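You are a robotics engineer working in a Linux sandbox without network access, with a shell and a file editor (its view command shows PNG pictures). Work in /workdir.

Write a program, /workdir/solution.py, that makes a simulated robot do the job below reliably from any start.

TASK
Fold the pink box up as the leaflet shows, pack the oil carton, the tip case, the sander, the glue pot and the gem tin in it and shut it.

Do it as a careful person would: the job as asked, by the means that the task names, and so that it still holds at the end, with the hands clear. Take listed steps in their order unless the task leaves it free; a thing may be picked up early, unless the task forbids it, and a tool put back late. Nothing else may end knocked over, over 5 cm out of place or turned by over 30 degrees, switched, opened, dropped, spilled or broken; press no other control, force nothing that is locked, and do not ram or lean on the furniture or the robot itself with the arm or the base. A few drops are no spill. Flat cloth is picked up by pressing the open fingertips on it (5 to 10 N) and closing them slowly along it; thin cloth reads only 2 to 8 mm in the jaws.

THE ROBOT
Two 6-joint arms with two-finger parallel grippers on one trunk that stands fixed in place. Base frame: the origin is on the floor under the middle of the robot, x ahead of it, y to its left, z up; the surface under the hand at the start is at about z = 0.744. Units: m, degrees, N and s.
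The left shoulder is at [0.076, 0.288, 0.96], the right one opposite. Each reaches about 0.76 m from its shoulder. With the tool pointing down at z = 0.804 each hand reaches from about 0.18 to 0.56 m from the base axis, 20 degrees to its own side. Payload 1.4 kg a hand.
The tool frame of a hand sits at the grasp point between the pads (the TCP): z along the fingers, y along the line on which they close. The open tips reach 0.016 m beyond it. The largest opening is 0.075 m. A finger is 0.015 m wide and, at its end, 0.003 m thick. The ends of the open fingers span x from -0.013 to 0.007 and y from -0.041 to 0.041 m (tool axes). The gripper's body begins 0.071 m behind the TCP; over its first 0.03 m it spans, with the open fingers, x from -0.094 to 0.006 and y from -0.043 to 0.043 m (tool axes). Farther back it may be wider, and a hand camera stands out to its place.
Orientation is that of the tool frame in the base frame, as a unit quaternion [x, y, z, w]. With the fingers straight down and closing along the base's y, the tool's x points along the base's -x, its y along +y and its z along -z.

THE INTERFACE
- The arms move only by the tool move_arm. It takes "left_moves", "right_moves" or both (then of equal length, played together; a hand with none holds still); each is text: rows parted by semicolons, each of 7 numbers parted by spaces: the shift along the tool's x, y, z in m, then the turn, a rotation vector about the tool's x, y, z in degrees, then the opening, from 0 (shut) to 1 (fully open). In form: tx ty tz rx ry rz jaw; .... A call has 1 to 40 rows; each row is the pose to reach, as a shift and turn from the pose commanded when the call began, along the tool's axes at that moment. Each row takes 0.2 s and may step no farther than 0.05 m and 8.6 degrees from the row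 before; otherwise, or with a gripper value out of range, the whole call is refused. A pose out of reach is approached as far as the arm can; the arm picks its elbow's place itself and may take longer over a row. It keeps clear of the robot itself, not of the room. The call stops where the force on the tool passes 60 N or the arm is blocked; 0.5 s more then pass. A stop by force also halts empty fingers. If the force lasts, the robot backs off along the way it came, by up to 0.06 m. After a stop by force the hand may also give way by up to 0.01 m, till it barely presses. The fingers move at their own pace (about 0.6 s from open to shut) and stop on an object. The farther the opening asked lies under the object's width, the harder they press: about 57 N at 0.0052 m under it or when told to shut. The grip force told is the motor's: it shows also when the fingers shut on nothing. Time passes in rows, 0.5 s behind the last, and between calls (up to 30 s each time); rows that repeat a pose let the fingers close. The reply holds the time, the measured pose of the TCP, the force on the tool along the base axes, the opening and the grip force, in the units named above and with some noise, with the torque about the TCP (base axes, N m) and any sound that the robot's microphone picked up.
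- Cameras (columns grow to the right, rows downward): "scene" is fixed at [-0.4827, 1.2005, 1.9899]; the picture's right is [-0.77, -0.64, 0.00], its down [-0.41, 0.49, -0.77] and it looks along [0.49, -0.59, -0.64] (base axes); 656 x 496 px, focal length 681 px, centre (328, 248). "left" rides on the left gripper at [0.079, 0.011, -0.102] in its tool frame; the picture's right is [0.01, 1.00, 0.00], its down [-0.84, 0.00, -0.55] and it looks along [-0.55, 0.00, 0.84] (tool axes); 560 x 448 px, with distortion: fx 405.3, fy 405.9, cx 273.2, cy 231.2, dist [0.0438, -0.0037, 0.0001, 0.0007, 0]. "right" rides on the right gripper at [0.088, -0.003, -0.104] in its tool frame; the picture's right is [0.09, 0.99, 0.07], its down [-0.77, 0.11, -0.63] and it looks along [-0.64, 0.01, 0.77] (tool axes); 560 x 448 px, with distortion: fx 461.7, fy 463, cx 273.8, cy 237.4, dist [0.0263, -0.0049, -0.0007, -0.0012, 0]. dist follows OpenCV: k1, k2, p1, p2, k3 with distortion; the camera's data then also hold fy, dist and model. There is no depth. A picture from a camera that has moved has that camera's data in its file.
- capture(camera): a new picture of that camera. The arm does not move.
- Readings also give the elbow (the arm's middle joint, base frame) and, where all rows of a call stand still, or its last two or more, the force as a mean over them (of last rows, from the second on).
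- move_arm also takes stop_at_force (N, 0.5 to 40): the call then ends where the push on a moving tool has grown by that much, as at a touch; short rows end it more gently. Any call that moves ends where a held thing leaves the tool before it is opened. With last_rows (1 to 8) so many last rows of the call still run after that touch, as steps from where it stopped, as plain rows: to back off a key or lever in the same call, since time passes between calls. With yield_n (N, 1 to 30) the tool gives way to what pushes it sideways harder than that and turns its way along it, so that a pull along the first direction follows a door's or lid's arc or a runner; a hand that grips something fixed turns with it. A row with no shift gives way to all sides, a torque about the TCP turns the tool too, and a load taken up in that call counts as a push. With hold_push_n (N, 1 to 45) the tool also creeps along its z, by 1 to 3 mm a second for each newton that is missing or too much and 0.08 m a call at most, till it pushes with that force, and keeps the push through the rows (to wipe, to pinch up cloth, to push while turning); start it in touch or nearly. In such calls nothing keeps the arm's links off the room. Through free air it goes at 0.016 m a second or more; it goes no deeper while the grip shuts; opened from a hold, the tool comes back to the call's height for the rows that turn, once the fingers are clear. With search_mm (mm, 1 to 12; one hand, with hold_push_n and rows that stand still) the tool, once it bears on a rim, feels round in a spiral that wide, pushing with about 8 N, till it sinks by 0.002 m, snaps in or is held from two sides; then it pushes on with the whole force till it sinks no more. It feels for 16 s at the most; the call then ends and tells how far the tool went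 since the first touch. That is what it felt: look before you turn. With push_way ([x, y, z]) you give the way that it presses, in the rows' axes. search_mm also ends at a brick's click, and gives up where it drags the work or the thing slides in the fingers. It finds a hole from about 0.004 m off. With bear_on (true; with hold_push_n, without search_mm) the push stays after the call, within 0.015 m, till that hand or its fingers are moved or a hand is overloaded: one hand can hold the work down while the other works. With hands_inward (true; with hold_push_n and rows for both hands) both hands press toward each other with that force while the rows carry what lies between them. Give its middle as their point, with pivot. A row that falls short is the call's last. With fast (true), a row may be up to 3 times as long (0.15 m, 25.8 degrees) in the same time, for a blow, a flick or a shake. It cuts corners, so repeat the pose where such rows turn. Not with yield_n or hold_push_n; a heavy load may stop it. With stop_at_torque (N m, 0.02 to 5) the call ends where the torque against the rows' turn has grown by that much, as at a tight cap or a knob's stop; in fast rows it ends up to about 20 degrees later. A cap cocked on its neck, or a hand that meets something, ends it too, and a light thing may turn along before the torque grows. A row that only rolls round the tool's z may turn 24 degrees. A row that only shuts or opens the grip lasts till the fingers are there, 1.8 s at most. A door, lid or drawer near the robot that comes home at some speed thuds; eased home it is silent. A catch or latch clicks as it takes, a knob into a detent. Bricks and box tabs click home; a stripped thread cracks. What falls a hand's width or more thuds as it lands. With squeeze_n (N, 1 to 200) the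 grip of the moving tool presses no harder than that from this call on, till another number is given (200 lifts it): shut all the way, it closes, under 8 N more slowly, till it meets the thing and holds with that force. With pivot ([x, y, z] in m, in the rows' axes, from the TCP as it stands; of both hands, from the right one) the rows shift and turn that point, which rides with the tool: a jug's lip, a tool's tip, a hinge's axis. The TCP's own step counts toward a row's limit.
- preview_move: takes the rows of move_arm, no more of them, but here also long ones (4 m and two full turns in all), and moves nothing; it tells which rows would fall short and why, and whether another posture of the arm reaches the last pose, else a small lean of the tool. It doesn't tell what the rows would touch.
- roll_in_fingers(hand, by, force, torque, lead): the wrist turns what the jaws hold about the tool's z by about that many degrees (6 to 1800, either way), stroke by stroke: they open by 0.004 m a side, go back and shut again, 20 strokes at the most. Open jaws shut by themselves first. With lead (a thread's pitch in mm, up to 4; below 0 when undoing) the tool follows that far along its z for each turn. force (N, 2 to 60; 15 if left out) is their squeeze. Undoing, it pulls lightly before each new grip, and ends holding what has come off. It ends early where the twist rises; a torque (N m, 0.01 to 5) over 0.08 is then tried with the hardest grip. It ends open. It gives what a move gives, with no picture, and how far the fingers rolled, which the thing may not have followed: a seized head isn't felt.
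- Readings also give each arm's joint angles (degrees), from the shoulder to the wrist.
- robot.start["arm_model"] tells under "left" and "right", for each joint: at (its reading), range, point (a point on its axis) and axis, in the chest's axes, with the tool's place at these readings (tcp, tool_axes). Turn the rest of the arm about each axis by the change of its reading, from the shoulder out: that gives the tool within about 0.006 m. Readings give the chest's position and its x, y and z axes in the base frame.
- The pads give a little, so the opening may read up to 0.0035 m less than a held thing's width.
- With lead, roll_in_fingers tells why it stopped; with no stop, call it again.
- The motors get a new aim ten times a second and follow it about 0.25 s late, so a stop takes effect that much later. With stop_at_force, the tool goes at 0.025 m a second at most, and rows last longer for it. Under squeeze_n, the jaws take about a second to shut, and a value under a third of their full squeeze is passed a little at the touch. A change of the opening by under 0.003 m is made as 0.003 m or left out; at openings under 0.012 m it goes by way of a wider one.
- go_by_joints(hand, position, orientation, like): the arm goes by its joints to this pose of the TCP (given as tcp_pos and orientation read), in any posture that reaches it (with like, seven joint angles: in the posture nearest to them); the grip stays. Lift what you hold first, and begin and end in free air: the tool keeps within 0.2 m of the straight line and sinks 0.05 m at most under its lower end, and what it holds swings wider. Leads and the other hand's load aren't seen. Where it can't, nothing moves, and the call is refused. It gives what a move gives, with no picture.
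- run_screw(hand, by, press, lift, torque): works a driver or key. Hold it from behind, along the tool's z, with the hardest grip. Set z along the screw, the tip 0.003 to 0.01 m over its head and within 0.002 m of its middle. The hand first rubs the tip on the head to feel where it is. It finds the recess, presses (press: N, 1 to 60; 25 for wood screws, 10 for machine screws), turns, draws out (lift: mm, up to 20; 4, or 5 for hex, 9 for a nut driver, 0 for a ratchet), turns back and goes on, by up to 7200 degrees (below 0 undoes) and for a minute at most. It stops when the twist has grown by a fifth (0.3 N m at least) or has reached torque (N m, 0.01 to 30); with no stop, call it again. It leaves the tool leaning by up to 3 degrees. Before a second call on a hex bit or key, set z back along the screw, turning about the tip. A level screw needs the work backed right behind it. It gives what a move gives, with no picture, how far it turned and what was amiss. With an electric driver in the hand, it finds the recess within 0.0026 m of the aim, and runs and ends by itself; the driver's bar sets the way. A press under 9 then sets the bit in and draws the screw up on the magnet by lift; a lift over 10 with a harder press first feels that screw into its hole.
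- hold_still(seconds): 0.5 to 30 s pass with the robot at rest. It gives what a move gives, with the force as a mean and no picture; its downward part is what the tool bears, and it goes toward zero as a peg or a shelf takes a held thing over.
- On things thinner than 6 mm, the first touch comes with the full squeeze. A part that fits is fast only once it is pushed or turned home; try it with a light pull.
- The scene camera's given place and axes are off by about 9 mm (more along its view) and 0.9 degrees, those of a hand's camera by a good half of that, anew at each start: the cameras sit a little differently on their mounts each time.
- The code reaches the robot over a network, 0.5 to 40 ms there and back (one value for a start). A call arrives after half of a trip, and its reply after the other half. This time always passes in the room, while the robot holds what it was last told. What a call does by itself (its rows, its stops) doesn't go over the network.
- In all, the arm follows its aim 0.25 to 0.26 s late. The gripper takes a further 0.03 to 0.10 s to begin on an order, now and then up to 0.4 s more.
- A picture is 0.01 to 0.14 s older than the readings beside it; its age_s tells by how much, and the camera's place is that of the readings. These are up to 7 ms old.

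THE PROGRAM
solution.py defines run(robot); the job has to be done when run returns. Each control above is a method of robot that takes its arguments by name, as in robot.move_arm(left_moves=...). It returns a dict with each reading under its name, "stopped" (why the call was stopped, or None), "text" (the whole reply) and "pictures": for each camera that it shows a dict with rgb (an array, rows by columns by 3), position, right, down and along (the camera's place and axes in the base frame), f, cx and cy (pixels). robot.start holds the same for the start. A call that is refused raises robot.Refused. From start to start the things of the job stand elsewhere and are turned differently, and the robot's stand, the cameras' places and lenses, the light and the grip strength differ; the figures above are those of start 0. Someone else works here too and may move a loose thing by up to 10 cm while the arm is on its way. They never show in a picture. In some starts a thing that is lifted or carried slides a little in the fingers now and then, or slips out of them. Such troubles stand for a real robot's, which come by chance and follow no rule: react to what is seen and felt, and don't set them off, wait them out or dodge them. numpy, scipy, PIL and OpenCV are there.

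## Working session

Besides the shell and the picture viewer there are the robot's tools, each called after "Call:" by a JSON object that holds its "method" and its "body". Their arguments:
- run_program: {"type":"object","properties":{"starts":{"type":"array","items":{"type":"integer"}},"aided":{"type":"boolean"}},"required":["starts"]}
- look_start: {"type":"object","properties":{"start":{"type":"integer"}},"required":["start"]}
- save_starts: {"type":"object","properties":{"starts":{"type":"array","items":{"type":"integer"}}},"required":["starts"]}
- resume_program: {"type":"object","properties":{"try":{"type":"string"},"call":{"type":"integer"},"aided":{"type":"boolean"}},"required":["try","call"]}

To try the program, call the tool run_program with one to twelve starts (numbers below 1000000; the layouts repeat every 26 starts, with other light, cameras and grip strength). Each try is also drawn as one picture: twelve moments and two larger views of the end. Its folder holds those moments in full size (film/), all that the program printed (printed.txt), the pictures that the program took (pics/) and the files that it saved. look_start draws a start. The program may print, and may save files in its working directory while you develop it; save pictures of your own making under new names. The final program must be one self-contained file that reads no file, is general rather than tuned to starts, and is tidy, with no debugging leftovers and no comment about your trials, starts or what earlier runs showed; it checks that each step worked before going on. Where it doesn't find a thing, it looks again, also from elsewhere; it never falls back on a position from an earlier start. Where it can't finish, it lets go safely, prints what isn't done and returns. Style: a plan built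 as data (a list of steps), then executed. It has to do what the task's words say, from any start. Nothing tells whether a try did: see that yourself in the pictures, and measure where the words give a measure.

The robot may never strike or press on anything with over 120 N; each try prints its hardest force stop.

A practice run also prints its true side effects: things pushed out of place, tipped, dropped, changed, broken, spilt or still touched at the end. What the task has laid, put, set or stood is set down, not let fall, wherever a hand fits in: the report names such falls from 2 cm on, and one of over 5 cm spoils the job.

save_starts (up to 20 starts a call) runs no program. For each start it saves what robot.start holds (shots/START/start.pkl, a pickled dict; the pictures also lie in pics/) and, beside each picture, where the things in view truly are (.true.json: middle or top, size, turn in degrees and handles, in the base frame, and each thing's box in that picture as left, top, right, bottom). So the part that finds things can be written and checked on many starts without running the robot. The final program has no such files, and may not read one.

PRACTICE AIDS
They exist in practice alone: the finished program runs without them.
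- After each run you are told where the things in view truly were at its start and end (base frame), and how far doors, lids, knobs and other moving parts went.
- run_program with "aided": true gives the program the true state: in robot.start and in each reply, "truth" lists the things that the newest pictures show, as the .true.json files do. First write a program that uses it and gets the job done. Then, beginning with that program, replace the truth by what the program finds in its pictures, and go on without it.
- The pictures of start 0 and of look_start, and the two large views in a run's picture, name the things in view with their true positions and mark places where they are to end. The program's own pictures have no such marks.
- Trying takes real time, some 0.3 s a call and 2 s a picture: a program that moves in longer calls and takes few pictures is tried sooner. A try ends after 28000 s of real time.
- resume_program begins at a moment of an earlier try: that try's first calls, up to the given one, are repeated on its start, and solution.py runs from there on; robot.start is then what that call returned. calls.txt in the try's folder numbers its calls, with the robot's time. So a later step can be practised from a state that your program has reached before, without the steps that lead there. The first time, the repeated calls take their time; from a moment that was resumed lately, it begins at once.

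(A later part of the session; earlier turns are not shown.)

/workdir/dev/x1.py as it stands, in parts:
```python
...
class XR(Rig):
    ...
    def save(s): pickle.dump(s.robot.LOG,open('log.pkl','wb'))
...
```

```bash
cd /workdir && sed -n 1,200p src/k_fold.py
```

```text
MIDDLE = [(u, v, 0) for u in (-40, 0, 40) for v in (-60, -30, 0, 30, 60)]  # places to pin the floor


def survey(job, _):
    """Find the blank and what stands around it, and learn the cameras' errors from its outline."""
    eyes, planner = job.eyes, job.planner
    eyes.level.clear()
    views = [eyes.take("scene")]
    planner.obstacles |= find_leaflet(views, TABLE) or {}
    for swing, x in ((-20, 0.42), (-60, 0.5)):
        views += job.pictures([(x, 0.15, TABLE), (x, -0.2, TABLE)], swing, 65)
    score, blank = find_blank(views)
    if score < 0.5:
        raise Failed("no blank in sight")
    job.box = blank
    for shots in (((0, 60), (35, 75), (-35, 75)), ((45, 50), (-45, 50))):
        close = [view for shot in shots for view in job.pictures([job.box.origin] * 2, *shot)]
        eyes.learn_levels(close, job.box, (50, 25))
        blank, shown = face_blank(close, job.box)
        if not job.adopt(*eyes.fit(close, blank, (), (30, 30, 20, 12, 8, 5, 3, 3), shown)):
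            raise Failed("the blank's outline is unclear")
        eyes.learn_levels(close, job.box)
        views += close
    for hand in HANDS:
        eyes.see_fingertips(hand, [view for view in views if view.camera == hand])
    job.look()
    for view in views:
        eyes.seat(view, eyes.known[eyes.errors(view.camera)])
        eyes.tint(view)
    board, leaflet = find_board(views, planner.table), find_leaflet(views[::3][:3], planner.table)
    if not board or not leaflet:
        raise Failed("board or leaflet not in sight")
    planner.obstacles = {"board": board, **leaflet, **find_towel(views, job.box)}
    planner.edge = find_edge(views, job.box)
    return True


def catch_draft(name, box, hand):
    """Two strokes at a side's edge, one for when it lies flat and one for when it has risen a little."""
    def rows(tilt, push):
        return [Row((-58, 50), tilt, 45), Row((-58, 13), tilt, 45), Row((-58, 0), tilt, 45, (0, -3.5)),
                Row((-50, 0), tilt, 45, (1, -0.7)), Row((-46, 0), tilt, 45, (2.5, -0.7)),
                Row((-46, 0), tilt, 45, (5, -2)), Row((-46, 0), tilt, 45, (push, -4)),
                *(Row((-46, rise), tilt, 45, (push, 0)) for rise in (11, 18, 25, 32)),
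                Row((-39, 24), tilt, 45), Row((-68, 34), 25, 45)]

    stroke = across(hand, box, name, rows(8, 16) + rows(22, 15), (), (-20, -10, 0, 10, 20))
    hold = pinning(OTHER[hand], box, len(stroke.aims), 26, np.outer((-60, -40, -20, 10), PANELS[name].way))
    hold.aims = [replace(pin, force=pin.force - 0.5 * (1 - Z) * aim.force) for pin, aim in zip(hold.aims, stroke.aims)]
    return [box] * len(stroke.aims), [stroke, hold]


def catch_side(job, name):
    """Catch a flat side's edge with a fingertip and prise it up. Each stroke lets the next get deeper under it."""
    with job.holding(partial(catch_draft, name), (0.37, 0.07, 0)) as (hand, way, hold):
        planned = job.box
        for _ in range(4):
            part = slice(0, 13) if job.box.angles[name] < 2 else slice(13, 26)
            aims = [aim.carried(planned, job.box) for aim in way[part]]
            job.rig.move({hand: aims[:3]}, 0.06)
            level = (job.rig.where(hand) - aims[2].at) * Z
            job.rig.move({hand: [replace(aim, at=aim.at + level) for aim in aims[3:]], OTHER[hand]: hold[part][3:]}, rows=3)
            job.glance(name)
            if job.box.angles[name] > 20:
                break
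    job.look(name)


def sweep_side(job, name):
    """Push a raised side well past upright and keep it there, so that it springs back to upright."""
    def arc(angle, push=0, radius=36.5):
        place, normal = riding([angle], [radius], 4)
        return Row(place, 30, 0, push * normal)

    def draft(box, hand):
        rows = [Row((-66, 60), 30), Row((-62, 6), 30), arc(15), *map(arc, (45, 70, 90, 110, 130), (1.5, 2.5, 4, 5.5, 7)),
                arc(148, 15), *(arc(angle, 0, 38.5) for angle in (135, 110, 90, 70)), Row((-25, 90), 30)]
        boxes = [box.folded({name: angle}) for angle in [box.angles[name]] * 4 + [70, 90, 110, 130, 148, 135, 110, 90, 85, 85]]
        return boxes, [across(hand, box, name, rows, (), range(-30, 31, 10)),
                       pinning(OTHER[hand], box, len(rows), 26, np.outer((10, -20, -50), PANELS[name].way))]

    with job.holding(draft, (0.37, 0.07, 0)) as (hand, way, _):
        job.rig.move({hand: way[:3]}, 0.06)
        job.rig.insist(hand, way[3:8])
        job.rig.move({hand: way[8]}, 0.06)
        job.rig.wait(8)
        job.rig.move({hand: way[9:]})
    ears = [ear for ear in PANELS if PANELS[ear].parent == name]
    job.box = job.box.folded({name: 85, **dict.fromkeys(ears, -12)})
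    job.look(name, *ears)


def fold_sides(job, _):
    """First prise up what is in easy reach; once a side stands, the box can be moved by it."""
    costs = {name: job.cheapest(catch_draft(name, job.box, h) for h in HANDS)[0] for name in SIDES if job.box.angles[name] <= 20}
    easy = [name for name, cost in costs.items() if cost < 1]
    raised = [name for name in SIDES if 20 < job.box.angles[name] <= 76]
    if easy:
        catch_side(job, easy[-1])
    elif raised:
        sweep_side(job, raised[0])
    elif costs:
        catch_side(job, min(costs, key=costs.get))
    return all(job.box.angles[name] > 76 for name in SIDES)


def swung(box, name, angles, leans):
    """States of the box with a tab at these angles, and the lid leaning forward by so much more."""
    return [box.folded({name: angle}).nudged([0, 0, 0, 0.65 * lean, 0.35 * lean], BACK) for angle, lean in zip(angles, leans)]


def roll_tab(job, name, peak, station, leans=(0, 0)):
    """Take a tab by its faces and turn it about its crease; the lid may lean at the peak and at the end."""
    now, rest = job.box.angles[name], 83 if name in SIDES else 0.58 * peak + 2
    angles = [now] * 2 + [*np.linspace(now, peak, 5), (peak + rest) / 2] + [rest] * 3
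    leans = [0, 0, *np.linspace(0, leans[0], 5), np.mean(leans)] + [leans[1]] * 3

    def draft(box, hand):
        boxes = swung(box, name, angles, leans)
        stroke = gripping(hand, boxes, tab_grip(name), [0.45] * 2 + [0] * 7 + [0.4] * 2)
        return boxes, [taut(stroke, boxes, np.minimum(leans, 0) / -7), pinning(OTHER[hand], box, len(boxes), 15, MIDDLE)]

    with job.holding(draft, station) as (hand, way, _):
        job.rig.move({hand: way[:3]}, rows=4)
        job.expect(hand, 0.001, 0.0035, "the fingers missed the " + name)
        job.rig.move({hand: way[3:7]}, 0.06, 4)
        job.rig.wait(peak / 16)
        job.rig.move({hand: way[7:]}, rows=3)
    job.box = job.box.folded({name: rest})


def crimp_tab(job, name, draft, seconds, station):
    """Pinch a half-folded tab flat on its parent, so that it springs back to square."""
    with job.holding(draft, station) as (hand, way, _):
        job.rig.move({hand: way[:3]}, 0.06)
        job.rig.move({hand: way[3:-5]}, 0.06, 2 * seconds)
        job.rig.move({hand: replace(way[-5], jaw=0)}, rows=4 + 5 * seconds)
        both = 0.0033 < job.rig.gap(hand) < 0.007
        job.rig.move({hand: way[-4:]}, rows=2)
    job.box = job.box.folded({name: 90} if both else {})
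    job.look(*[name] * (not both))
    return both


def fold_ear(job, name):
    """The side is kept from leaning in, or the ear would catch in the floor's crease."""
    rows = [(12, 14, 0, 0), (12, 14, 0, 0), (0, 12, 1, 0), (0, 6, 1.5, 0), (0, 4, 1.8, 0),
            (0, 0, 0.8, 0), (0, 2, 0, 0), (0, 3, 0, 0), (5, 12, 0, 0), (5, 12, 0, 0)]
    side, station = PANELS[name].parent, (0.45, 0.07, 0)

    def draft(box, hand):
        now = min(box.angles[name], 80)
        boxes = [box.folded({name: angle, side: upright}) for angle, upright in zip(
            (now, now, (now + 95) / 2, 95, 125, 150, 140, 110, 80, 80), [85] * 6 + [92] * 4)]
        return boxes, [crimping(hand, boxes, tab_grip(name), rows, 0.7), pinning(OTHER[hand], box, len(rows), 15, MIDDLE)]

    if job.box.angles[side] > 91:
        roll_tab(job, side, 78, station)
        job.look(name)
    if job.box.angles[name] < 28:
        roll_tab(job, name, 70, station)
        job.look()
    return crimp_tab(job, name, draft, 2, station)


def fold_wing(job, name):
    """The lid is floppy: the finger behind it leans it on the other hand, so that it can't slip away."""
    rows = [(12, 10, 0, 36), (12, 10, 0, 36), (-2, 8, 0, 36), (0, 0.1, 0, 36), (0, 0.1, 0.7, 34), (0, 0.1, 1.7, 32),
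            (0, 0.1, 3.5, 26), (0, 1, 6, 14), (0, 0, 4, 0), (0, 2, 0, 0), (0, 3, 0, 0), (5, 12, 0, 0), (5, 12, 0, 0)]
    sign = SIGN[name.split()[0]]

    def draft(box, hand):
        now, upright = min(box.angles[name], 80), 90 - sum(box.angles[crease] for crease in BACK)
        boxes = swung(box, name, (now, now, now, now, now / 2 + 43, 86, 103, 125, 150, 140, 110, 94, 94),
                      np.r_[0, 0, 0, np.add([26, 29, 31, 29, 24, 18, 12, 7, 4, 4], upright)])
        return boxes, [crimping(hand, boxes, Grip(name, [(190, sign * 117, 0)], -125 * sign, 35), rows),
                       propping(OTHER[hand], box.folded(dict.fromkeys(BACK, 45)), boxes[3], len(rows), 18)]

    if job.box.angles[name] < 50:
        roll_tab(job, name, 106, (0.38, 0.08, 5 * sign), (0, 14))
        job.look(*BACK)
    return job.box.angles[name] > 88 or crimp_tab(job, name, draft, 4, (0.36, 0.1, 20 * sign))


def front_draft(rows, yaws, box, hand):
    """One hand clamps a side while the other works across the front wall."""
    boxes = [box] * 3 + [box.folded(dict.fromkeys(LOCKED, 90))] * (len(rows) - 3)
    return boxes, [across(hand, box, "front wall", rows, FRONT + FRONT_EARS, range(-45, 46, 15), yaws, (-0.02, 0, 0.02)),
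                   clamping(OTHER[hand], boxes, side_grip(OTHER[hand], (10, 0)), 15)]


def raise_front(job):
    """Tip the box by its side to get a fingertip under the front's edge, then sweep that up."""
    def edge(angle, push, depth, tilt):
        return Row(riding([angle], [102.5], 0)[0] + [2 + depth * np.tan(np.radians(tilt)), -depth], tilt, 70, (push, 0))

    rows = [Row((-118, 70), 18, 70), Row((-116, 3), 18, 70), Row((-100, 1), 18, 70, (1, 0)), Row((-95, 1), 18, 70, (3, 0)),
            edge(14, 4, 20, 18), edge(20, 4.5, 20, 18), edge(30, 4.5, 20, 18), edge(45, 3.5, 20, 18), edge(60, 3, 20, 15),
```

```bash
cd /workdir && head -70 runs/158_start210/calls.txt | cut -c1-150; ls runs/158_start210/pics | wc -l; ls dev
```

```text
1 0.1 s capture
2 0.8 s preview_move
3 0.8 s preview_move
4 4.0 s move_arm
5 4.0 s capture
6 4.0 s capture
7 4.0 s capture
8 4.2 s preview_move
9 4.2 s preview_move
10 7.8 s move_arm
11 7.8 s capture
12 7.9 s capture
13 7.9 s capture
14 8.6 s preview_move
15 8.6 s preview_move
16 11.6 s move_arm
17 11.6 s capture
18 11.6 s capture
19 11.6 s capture
20 11.8 s preview_move
21 11.8 s preview_move
22 13.9 s move_arm
23 13.9 s capture
24 14.0 s capture
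25 14.0 s capture
26 14.1 s preview_move
27 14.1 s preview_move
28 16.4 s move_arm
29 16.4 s capture
30 16.4 s capture
31 16.4 s capture
32 18.2 s preview_move
33 18.3 s preview_move
34 21.4 s move_arm
35 21.4 s capture
36 21.4 s capture
37 21.5 s capture
38 21.6 s preview_move
39 21.6 s preview_move
40 25.8 s move_arm
41 25.8 s capture
42 25.8 s capture
43 25.9 s capture
44 27.2 s preview_move
45 27.3 s preview_move
46 29.4 s move_arm
47 29.4 s capture
48 29.4 s capture
49 29.5 s capture
50 33.4 s preview_move
51 33.5 s preview_move
52 35.0 s preview_move
53 35.0 s preview_move
54 36.5 s preview_move
55 36.6 s preview_move
56 40.7 s move_arm
57 44.1 s move_arm
58 44.1 s capture
59 44.1 s capture
60 44.1 s capture
61 46.2 s move_arm
62 52.9 s move_arm
63 52.9 s capture
64 53.0 s capture
65 53.0 s capture
66 55.7 s move_arm
67 62.4 s move_arm
68 62.5 s capture
69 62.5 s capture
70 62.5 s capture
632
B.py
L.sh
L0.py
O.py
S.py
V.py
Z.py
board.py
board2.py
cam0.py
dry.py
e1.py
e10.py
e11.py
e12.py
e13.py
e14.py
e15.py
e16.py
e17.py
e18.py
e19.py
e2.py
e20.py
e21.py
e22.py
e23.py
e24.py
e25.py
e26.py
e27.py
e28.py
e29.py
e3.py
e30.py
e4.py
e5.py
e6.py
e60.py
e61.py
e62.py
e63.py
e64.py
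e65.py
e66.py
e67.py
e7.py
e8.py
e9.py
ed.py
end.py
fit0.py
h.py
kin.py
lib0.py
mk.py
mk.sh
mont.py
sc.py
show.sh
sum.sh
tail.py
worlds.pkl
x0.py
x1.py
x2.py
```

```bash
cd /workdir && cat dev/sc.py; cat dev/mk.py; cat dev/tail.py | head -150
```

```text
"""python3 dev/sc.py RUN_START first last step [cols] : montage of scene pictures (negative indices ok)"""
import sys,glob,os,numpy as np,cv2
from PIL import Image
fs=sorted(glob.glob('/workdir/runs/%s/pics/*_scene.png'%sys.argv[1]),key=lambda f:int(os.path.basename(f).split('_')[0]))
a,b,s=map(int,sys.argv[2:5]); cols=int(sys.argv[5]) if len(sys.argv)>5 else 6; T=[]
for f in fs[a:b or None:s]:
    im=cv2.resize(np.array(Image.open(f).convert('RGB'))[90:390,130:470],None,fx=.62,fy=.62,interpolation=cv2.INTER_AREA); cv2.putText(im,os.path.basename(f).split('_')[0],(2,14),0,.5,(255,0,0),2); T.append(im)
T+=[T[0]*0]*(-len(T)%cols)
Image.fromarray(np.vstack([np.hstack(T[k:k+cols]) for k in range(0,len(T),cols)])).save('/workdir/tmp/a.png')
"""python3 dev/mk.py [RUN:CALL] ['python settings' | file.py]..."""
import sys,glob,pickle,zlib,base64,re,os
os.chdir('/workdir'); s=''.join(open(f).read() for f in sorted(glob.glob('src/*.py')))
if sys.argv[1:]!=['final']:
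    s+=open('dev/h.py').read()
    for a in sys.argv[1:]:
        if re.fullmatch(r'\w+:\d+',a):
            r,n=a.split(':'); L=pickle.load(open('runs/%s/log.pkl'%r,'rb'))
            if int(n) not in L['states']: sys.exit(str(list(L['states'])))
            s+='D.state=%r\n'%base64.b85encode(zlib.compress(pickle.dumps((int(n),L['states'][int(n)],L['start']))))
        else: s+=(open(a).read() if a.endswith('.py') else a)+'\n'
open('solution.py','w').write(s); compile(s,'solution.py','exec')
_run=run
def run(robot):
    try: _run(robot)
    except Exception:
        import traceback; print(traceback.format_exc()[-500:])
```

```bash
cd /workdir && ls runs/158_start210/pics | sed -n 40,110p | tr '\n' ' '; cat src/i_strokes.py | sed -n 1,130p
```

```text
035_left.png 036_right.json 036_right.png 038_scene.json 038_scene.png 042_left.json 042_left.png 043_right.json 043_right.png 044_scene.json 044_scene.png 048_left.json 048_left.png 049_right.json 049_right.png 050_scene.json 050_scene.png 061_left.json 061_left.png 062_right.json 062_right.png 063_scene.json 063_scene.png 067_left.json 067_left.png 068_right.json 068_right.png 069_scene.json 069_scene.png 073_left.json 073_left.png 074_right.json 074_right.png 075_scene.json 075_scene.png 079_left.json 079_left.png 080_right.json 080_right.png 081_scene.json 081_scene.png 085_left.json 085_left.png 086_right.json 086_right.png 087_scene.json 087_scene.png 093_left.json 093_left.png 094_right.json 094_right.png 095_scene.json 095_scene.png 105_left.json 105_left.png 106_right.json 106_right.png 107_scene.json 107_scene.png 111_left.json 111_left.png 112_right.json 112_right.png 113_scene.json 113_scene.png 117_left.json 117_left.png 118_right.json 118_right.png 119_scene.json 119_scene.png 

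LEANS = np.array([(azimuth, tilt) for tilt in (0, 10, 20, 30, 38, 45, 52, 58, 65, 72)
                  for azimuth in np.linspace(-180, 180, min(1 + tilt // 2, 18), endpoint=False)])
FRONT = ("front wall", "wall top", "inner wall")
BACK = ("back wall", "lid")
FRONT_EARS = ("left front ear", "right front ear")
COVER = (*BACK, "flap")
SIDES = ("left side", "right side")
LOCKED = FRONT + FRONT_EARS + SIDES


def leaning(lean, yaw):
    """Tool axes for an index into LEANS and a turn about the upright."""
    azimuth, tilt = LEANS[lean].T
    return attitude(azimuth, tilt, yaw - azimuth)


def backed(aim, distance=0.055):
    return aim.shifted(-distance * aim.axes[..., 2])


@dataclass
class Grip:
    """Places (flat coordinates, mm) at which to take a panel by its faces, and the fingers' headings in it."""

    panel: str
    spots: list
    way: float
    spread: float = 40
    touches: tuple = ()

    def candidates(self):
        spot, turn, flip = grid(range(len(self.spots)), np.arange(-self.spread, self.spread + 1, 10), (1, -1))
        z, y = rot(Z, self.way + turn) @ X, np.outer(flip, Z)
        return np.array(self.spots)[spot] / 1000, np.stack([np.cross(y, z), y, z], -1), (turn / 80) ** 2 + 0.03 * spot


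def side_grip(side, places=(0, 15, -15)):
    return Grip(side + " side", [(u, SIGN[side] * 119, 0) for u in places], -90 * SIGN[side],
                touches=(side + " front ear", side + " back ear"))


def front_grip(hand):
    return Grip("front wall", [(-103, SIGN[hand] * v, 3) for v in (52, 30, 0)], 0, 60, FRONT + FRONT_EARS)


def tab_grip(name):
    if name == "flap":
        return Grip(name, [(281, v, 0) for v in (0, 30, -30, 55, -55)], 180, 70, ("lid",))
    sign = SIGN[name.split()[0]]
    if name in SIDES:
        return side_grip(name.split()[0])
    if "wing" in name:
        return Grip(name, [(230, sign * 117, 0)], -140 * sign, 50, ("lid",))
    return Grip(name, [(114 * PANELS[name].way[0], sign * 124, 0)], -90 * sign)


def gripping(hand, boxes, grip, jaws):
    """The fingers ride with a panel; they come and leave along themselves."""
    flat, local, cost = grip.candidates()
    aims = [Aim(box.place(grip.panel, flat), box.frame(grip.panel)[0] @ local, jaw) for box, jaw in zip(boxes, jaws)]
    for end in (0, -1):
        aims[end] = backed(aims[end]) if aims[end].jaw else aims[end]
    return Stroke(hand, aims, cost, (grip.panel, *grip.touches))


def taut(stroke, boxes, pulls):
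    """The same stroke with these pulls along the lid, which keep the back wall from sinking."""
    return replace(stroke, aims=[replace(aim, force=pull * box.frame("lid")[0][:, 0])
                                 for aim, box, pull in zip(stroke.aims, boxes, pulls)])


def clamping(hand, boxes, grip, weight):
    """Hold the box by a wall and bear down on it."""
    stroke = gripping(hand, boxes, grip, [0.45] * 2 + [0] * (len(boxes) - 2))
    stroke.aims[3:] = [replace(aim, force=-weight * Z) for aim in stroke.aims[3:]]
    return stroke


def pinning(hand, box, count, weight, spots, panel="floor"):
    """Press down on a level panel with shut fingertips."""
    spot, lean, yaw = grid(range(len(spots)), range(len(LEANS)), range(-180, 180, 30))
    aim = Aim(box.place(panel, np.array(spots) / 1000)[spot] + CARD / 2 * Z, leaning(lean, yaw), 0, -weight * Z)
    aims = [aim.shifted(0.07 * Z), aim.shifted(0.012 * Z), replace(aim, force=-3 * Z)] + [aim] * (count - 3)
    below = [name for name in PANELS if box.frame(name)[0][2, 2] > 0.96 or panel == "lid"]
    return Stroke(hand, aims, 0.3 * (LEANS[lean, 1] / 100) ** 2, tuple(below))


def seating(hand, box):
    """Press on the double wall's inner edge, with the fingertips' ends lying across it."""
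    stroke = pinning(hand, box, 4, 32, [(-132, SIGN[hand] * v, 0) for v in (40, 60, 80)], "wall top")
    askew = stroke.aims[0].axes[..., 1] @ box.frame("floor")[0][:, 0]
    return replace(stroke, cost=4 * stroke.cost + 3 * askew ** 2, touches=LOCKED)


def staying(hand, aim, count, touches):
    return Stroke(hand, [replace(aim, at=aim.at[None], axes=aim.axes[None])] * count, np.zeros(1), touches)


def propping(hand, box, leant, count, weight):
    """Pin the floor from where the gripper's body stops the lid, once that leans as in the second state."""
    stroke = pinning(hand, box, count, weight, [(0, v, 0) for v in (0, 30, -30)])
    (turn, shift), back, (tcp, axes) = leant.frame("lid"), box.frame("floor")[0][:, 0], stroke.aims[-1].pose
    balls = (tcp[:, None] + Arm.GRIPPER[:, :3] @ np.swapaxes(axes, 1, 2) - shift) @ turn
    room = np.where(balls[..., 0] < 0.275, balls[..., 2] - Arm.GRIPPER[:, 3], 1).min(1) / -(back @ turn[:, 2])
    return replace(stroke, aims=[replace(aim, at=aim.at + np.outer(room, back)) for aim in stroke.aims], boxes=[box] * count,
                   cost=stroke.cost + ((room - 0.06) / 0.08) ** 2 + 100 * (room > 0.064))


def sliding(hand, boxes):
    """Open fingertips press on the flat blank and take it along."""
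    azimuth, tilt, roll = grid(range(-180, 180, 10), (0, 10, 20, 30, 45), (0, 180))
    force = 4.5 * unit(boxes[-1].origin - boxes[0].origin) - 12 * Z
    aims = [Aim(box.place("floor", [0.04, 0, CARD / 2]), attitude(azimuth, tilt, roll), 1, force) for box in boxes]
    aims[2] = replace(aims[2], force=force * Z)
    for k, height in ((0, 0.07), (1, 0.012), (-2, 0.012), (-1, 0.07)):
        aims[k] = aims[k].shifted(height * Z)
    return Stroke(hand, aims, (tilt / 100) ** 2, tuple(PANELS))


def sweeping(hand, boxes, panel, spots, forces, gaps, turns=(0,), touches=()):
    """Shut fingers push on a panel's outer face, or stay a gap off it."""
    spot, lean, yaw, turn = grid(range(len(spots)), range(len(LEANS)), range(-180, 180, 20), turns)
    flat, outline, (x, z, radius) = np.array(spots)[spot] / 1000, PANELS[panel].outline, Arm.FINGER.T
    balls = np.vstack([np.c_[x, side * (radius - 0.001), z] for side in (1, -1)]) - TIP
    aims, worst = [], 0
    for share, box, force, gap in zip(np.linspace(0, 1, len(boxes)), boxes, forces, gaps):
        frame, axes = box.frame(panel)[0], leaning(lean, yaw + share * turn)
        local = balls @ np.swapaxes(axes, 1, 2) @ frame + flat[:, None]
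```

```bash
cd /workdir && cat > dev/pm.py <<'E'
"""python3 dev/pm.py RUN_START cols scale name... : montage of named pictures"""
import sys,numpy as np,cv2
from PIL import Image
cols=int(sys.argv[2]); sc=float(sys.argv[3]); T=[]
for n in sys.argv[4:]:
    im=np.array(Image.open('/workdir/runs/%s/pics/%s.png'%(sys.argv[1],n)).convert('RGB'))
    if 'scene' in n: im=cv2.resize(im[110:350,150:450],(560,448))
    im=cv2.resize(im,None,fx=sc,fy=sc,interpolation=cv2.INTER_AREA); cv2.putText(im,n,(2,14),0,.5,(255,0,0),2); T.append(im)
T+=[T[0]*0]*(-len(T)%cols)
Image.fromarray(np.vstack([np.hstack(T[k:k+cols]) for k in range(0,len(T),cols)])).save('/workdir/tmp/a.png')
E
python3 dev/pm.py 158_start210 3 0.7 061_left 062_right 063_scene 067_left 068_right 069_scene 111_left 112_right 113_scene; sed -n 130,260p src/i_strokes.py
```

```text
        local = balls @ np.swapaxes(axes, 1, 2) @ frame + flat[:, None]
        over = ((local > outline.min(0) - 0.002) & (local < outline.max(0) + 0.002))[..., :2].all(-1)
        off = np.where(over, local[..., 2] + np.tile(radius, 2), 0).max(1) + CARD / 2
        aims.append(Aim(box.place(panel, flat - np.outer(off + gap, Z)), axes, 0, force * frame[:, 2]))
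        worst = np.maximum(worst, off)
    return Stroke(hand, aims, (worst / 0.04) ** 2 + abs(turn) / 600 + 0.03 * spot, (panel, *touches))


def crimping(hand, boxes, grip, rows, outward=0):
    """Open fingers astride a tab's parent push the tab over, then pinch both together.

    Each row: the room (mm) left to the tab and to the parent (none for the pinch), the push,
    and the turn by which the finger behind the parent leads. A share of the push goes outward."""
    name, panel, (flat, local, cost) = grip.panel, PANELS[grip.panel], grip.candidates()
    flat = flat - np.outer((flat - panel.crease) @ panel.way, panel.way)
    z = np.arange(16, -44, -2)
    edges = (np.r_[np.c_[0 * z + 6, 0 * z, z], np.c_[0.82 * z - 21, 0 * z, z]] / 1000 - TIP) @ np.swapaxes(local, 1, 2)
    along, extent = (edges + flat[:, None]) @ panel.hinge, panel.outline @ panel.hinge
    lead, aims = np.where((along > extent.min()) & (along < extent.max()), edges @ panel.way, 1).min(1), []
    for box, (room, slack, push, turn) in zip(boxes, rows):
        frame, turned = box.frame(panel.parent)[0], rot(panel.hinge, -turn)
        inward, up = riding([box.angles[name]], [0.03], room / 1000 + CARD / 2)[0]
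        gap = (up + CARD / 2 + slack / 1000) / turned[2, 2] if slack else 0
        at = flat - inward * panel.way + (up if gap else CARD) * Z - (np.outer(lead, panel.way) + gap / 2 * Z) @ turned.T
        halfway = frame @ unrotvec(rotvec(frame.T @ boxes[-5].frame(panel.parent)[0]) / 2)  # spares the wrist
        aims.append(Aim(box.place(panel.parent, at), halfway @ turned @ local, (gap or 0.022) / OPENING,
                        -push * frame @ (panel.way + outward * Z)))
    aims[0], aims[-1] = backed(aims[0]), backed(aims[-1])
    overhang = (edges @ panel.way)[:, ::len(z)].min(1) - lead  # a finger that leans over a tab also presses it down
    return Stroke(hand, aims, cost + outward * (np.maximum(overhang, 0) / 0.012) ** 2, (name, panel.parent))


def riding(angles, lengths, off=1.5):
    """Side view of a chain of folded panels: the place behind its end, and the way that folds it further."""
    totals = np.radians(np.cumsum(angles))
    normal = np.array([np.sin(totals[-1]), np.cos(totals[-1])])
    return np.array([-np.cos(totals), np.sin(totals)]) @ lengths - off * normal, normal


@dataclass
class Row:
    """A fingertip's place (mm) and push (N), inward and up from one of the floor's creases."""

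    place: tuple
    tilt: float
    gap: float = 0
    push: tuple = (0, 0)
    finger: int = -1  # -1 for the outer one, 1 for the inner


def across(hand, box, name, rows, touches, leans, yaws=(0,), places=(0,)):
    """The hand works square to one of the floor's creases, with the jaws opening across it."""
    along, lean, yaw, flip = grid(places, leans, yaws, (90, -90))
    frame, aims = rot(Z, box.turn + heading(-PANELS[name].way)), []
    for row in rows:
        axes = frame @ rot(Z, yaw) @ rot(Y, -row.tilt) @ rot(X, lean) @ rot(Z, flip) @ DOWN
        at = box.place("floor", PANELS[name].crease) + np.outer(along, frame[:, 1]) + frame[:, ::2] @ row.place / 1000
        inner = axes[..., 1] * np.sign(axes[..., 1] @ frame[:, 0])[:, None]
        aims.append(Aim(at - inner * row.finger * row.gap / 2000, axes, row.gap / 1000 / OPENING, frame[:, ::2] @ row.push))
    return Stroke(hand, aims, (lean / max(leans) / 2) ** 2 + (yaw / 40) ** 2 + (along / 0.08) ** 2, (name, "floor", *touches))


def picking(hand, good):
    """Open fingers come down astride a thing. From their first place the camera sees it."""
    choices = (range(0, 360, 20), (0,), (0,)) if good.round else ((0, 180), range(-12, 13, 6), (0, -12, 12))
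    turn, roll, along, aside, lean = grid(*choices, (0, -4, 4), range(-20, 31, 10))
    frame, local = rot(Z, good.turn + turn), np.c_[along, aside, 9 + abs(roll) / 3 + abs(lean) / 10] / 1000
    aim = Aim(good.origin + np.einsum("nij,nj->ni", frame, local), frame @ rot(X, roll) @ rot(Y, lean) @ DOWN,
              (good.width + 0.019) / OPENING, point=TIP - [0.001, 0, 0.006])
    aims = [replace(aim.shifted(aim.axes @ [0.025, 0, -0.07]), jaw=1), aim.shifted(0.04 * Z), aim.shifted(0.022 * Z), aim]
    return Stroke(hand, aims, (lean / 100) ** 2 + (roll / 14) ** 2 + (along / 45) ** 2 + (aside / 15) ** 2, ("board", "floor"))


def packing(hand, good, box, slots):
    """Pick a thing up, lift it over the walls and lower it into one of these slots."""
    pick = picking(hand, good)
    index, slot, flip, tilt = grid(range(len(pick.cost)), range(len(slots)), (0, 180), (0, -10, 10))
    aims, frame = [aim.pick(index) for aim in pick.aims], rot(Z, box.turn)
    grasp = aims[-1]
    turn = rot(Z, flip - heading(grasp.axes[..., 1].T))
    held = np.einsum("nij,nj->ni", turn, grasp.at - good.origin) * (1 - X)
    laid = Aim(box.place("floor", slots[slot] + held), frame @ turn @ grasp.axes @ rot(Y, tilt),
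               (good.width + 0.012) / OPENING, point=grasp.point)
    aims += [backed(grasp, 0.085), laid.shifted(0.08 * Z), laid.shifted(0.025 * Z), laid]
    return replace(pick, aims=aims, cost=pick.cost[index] + (tilt / 18) ** 2)


def raking(hand, name, good, by, cost):
    """Shut fingertips come down behind a thing and draw it along."""
    azimuth, tilt, roll = grid(range(-60, 61, 10), range(10, 61, 5), range(-90, 91, 15))
    behind = ((good.origin - good.corners) @ unit(by)).max() + 0.026
    aim = Aim(good.origin - behind * unit(by) + 0.008 * Z, attitude(heading(-by) + azimuth, tilt, roll))
    end = aim.shifted(by + 0.008 * unit(by))
    return Stroke(hand, [backed(aim.shifted(0.03 * Z), 0.04), aim.shifted(0.02 * Z), aim, end, end.shifted(0.05 * Z)],
                  cost + (tilt / 60) ** 2 + (azimuth / 150) ** 2, ("board", name))


def viewing(hand, mount, target, azimuth, count=1, dip=60):
    """The hand's camera looks down at a target, toward an azimuth if it can."""
    lean, yaw, distance = grid(range(len(LEANS)), range(-180, 180, 20), (0.3, 0.35, 0.4))
    axes = leaning(lean, yaw)
    sight = axes @ mount[1] @ unit(Z - 0.15 * Y)
    cost = ((sight - attitude(azimuth, 90 - dip)[:, 2]) ** 2).sum(1) + abs(distance - 0.35)
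    return Stroke(hand, [Aim(target - sight * distance[:, None], axes, 1, point=mount[0])] * count, cost, margin=0.04)
```

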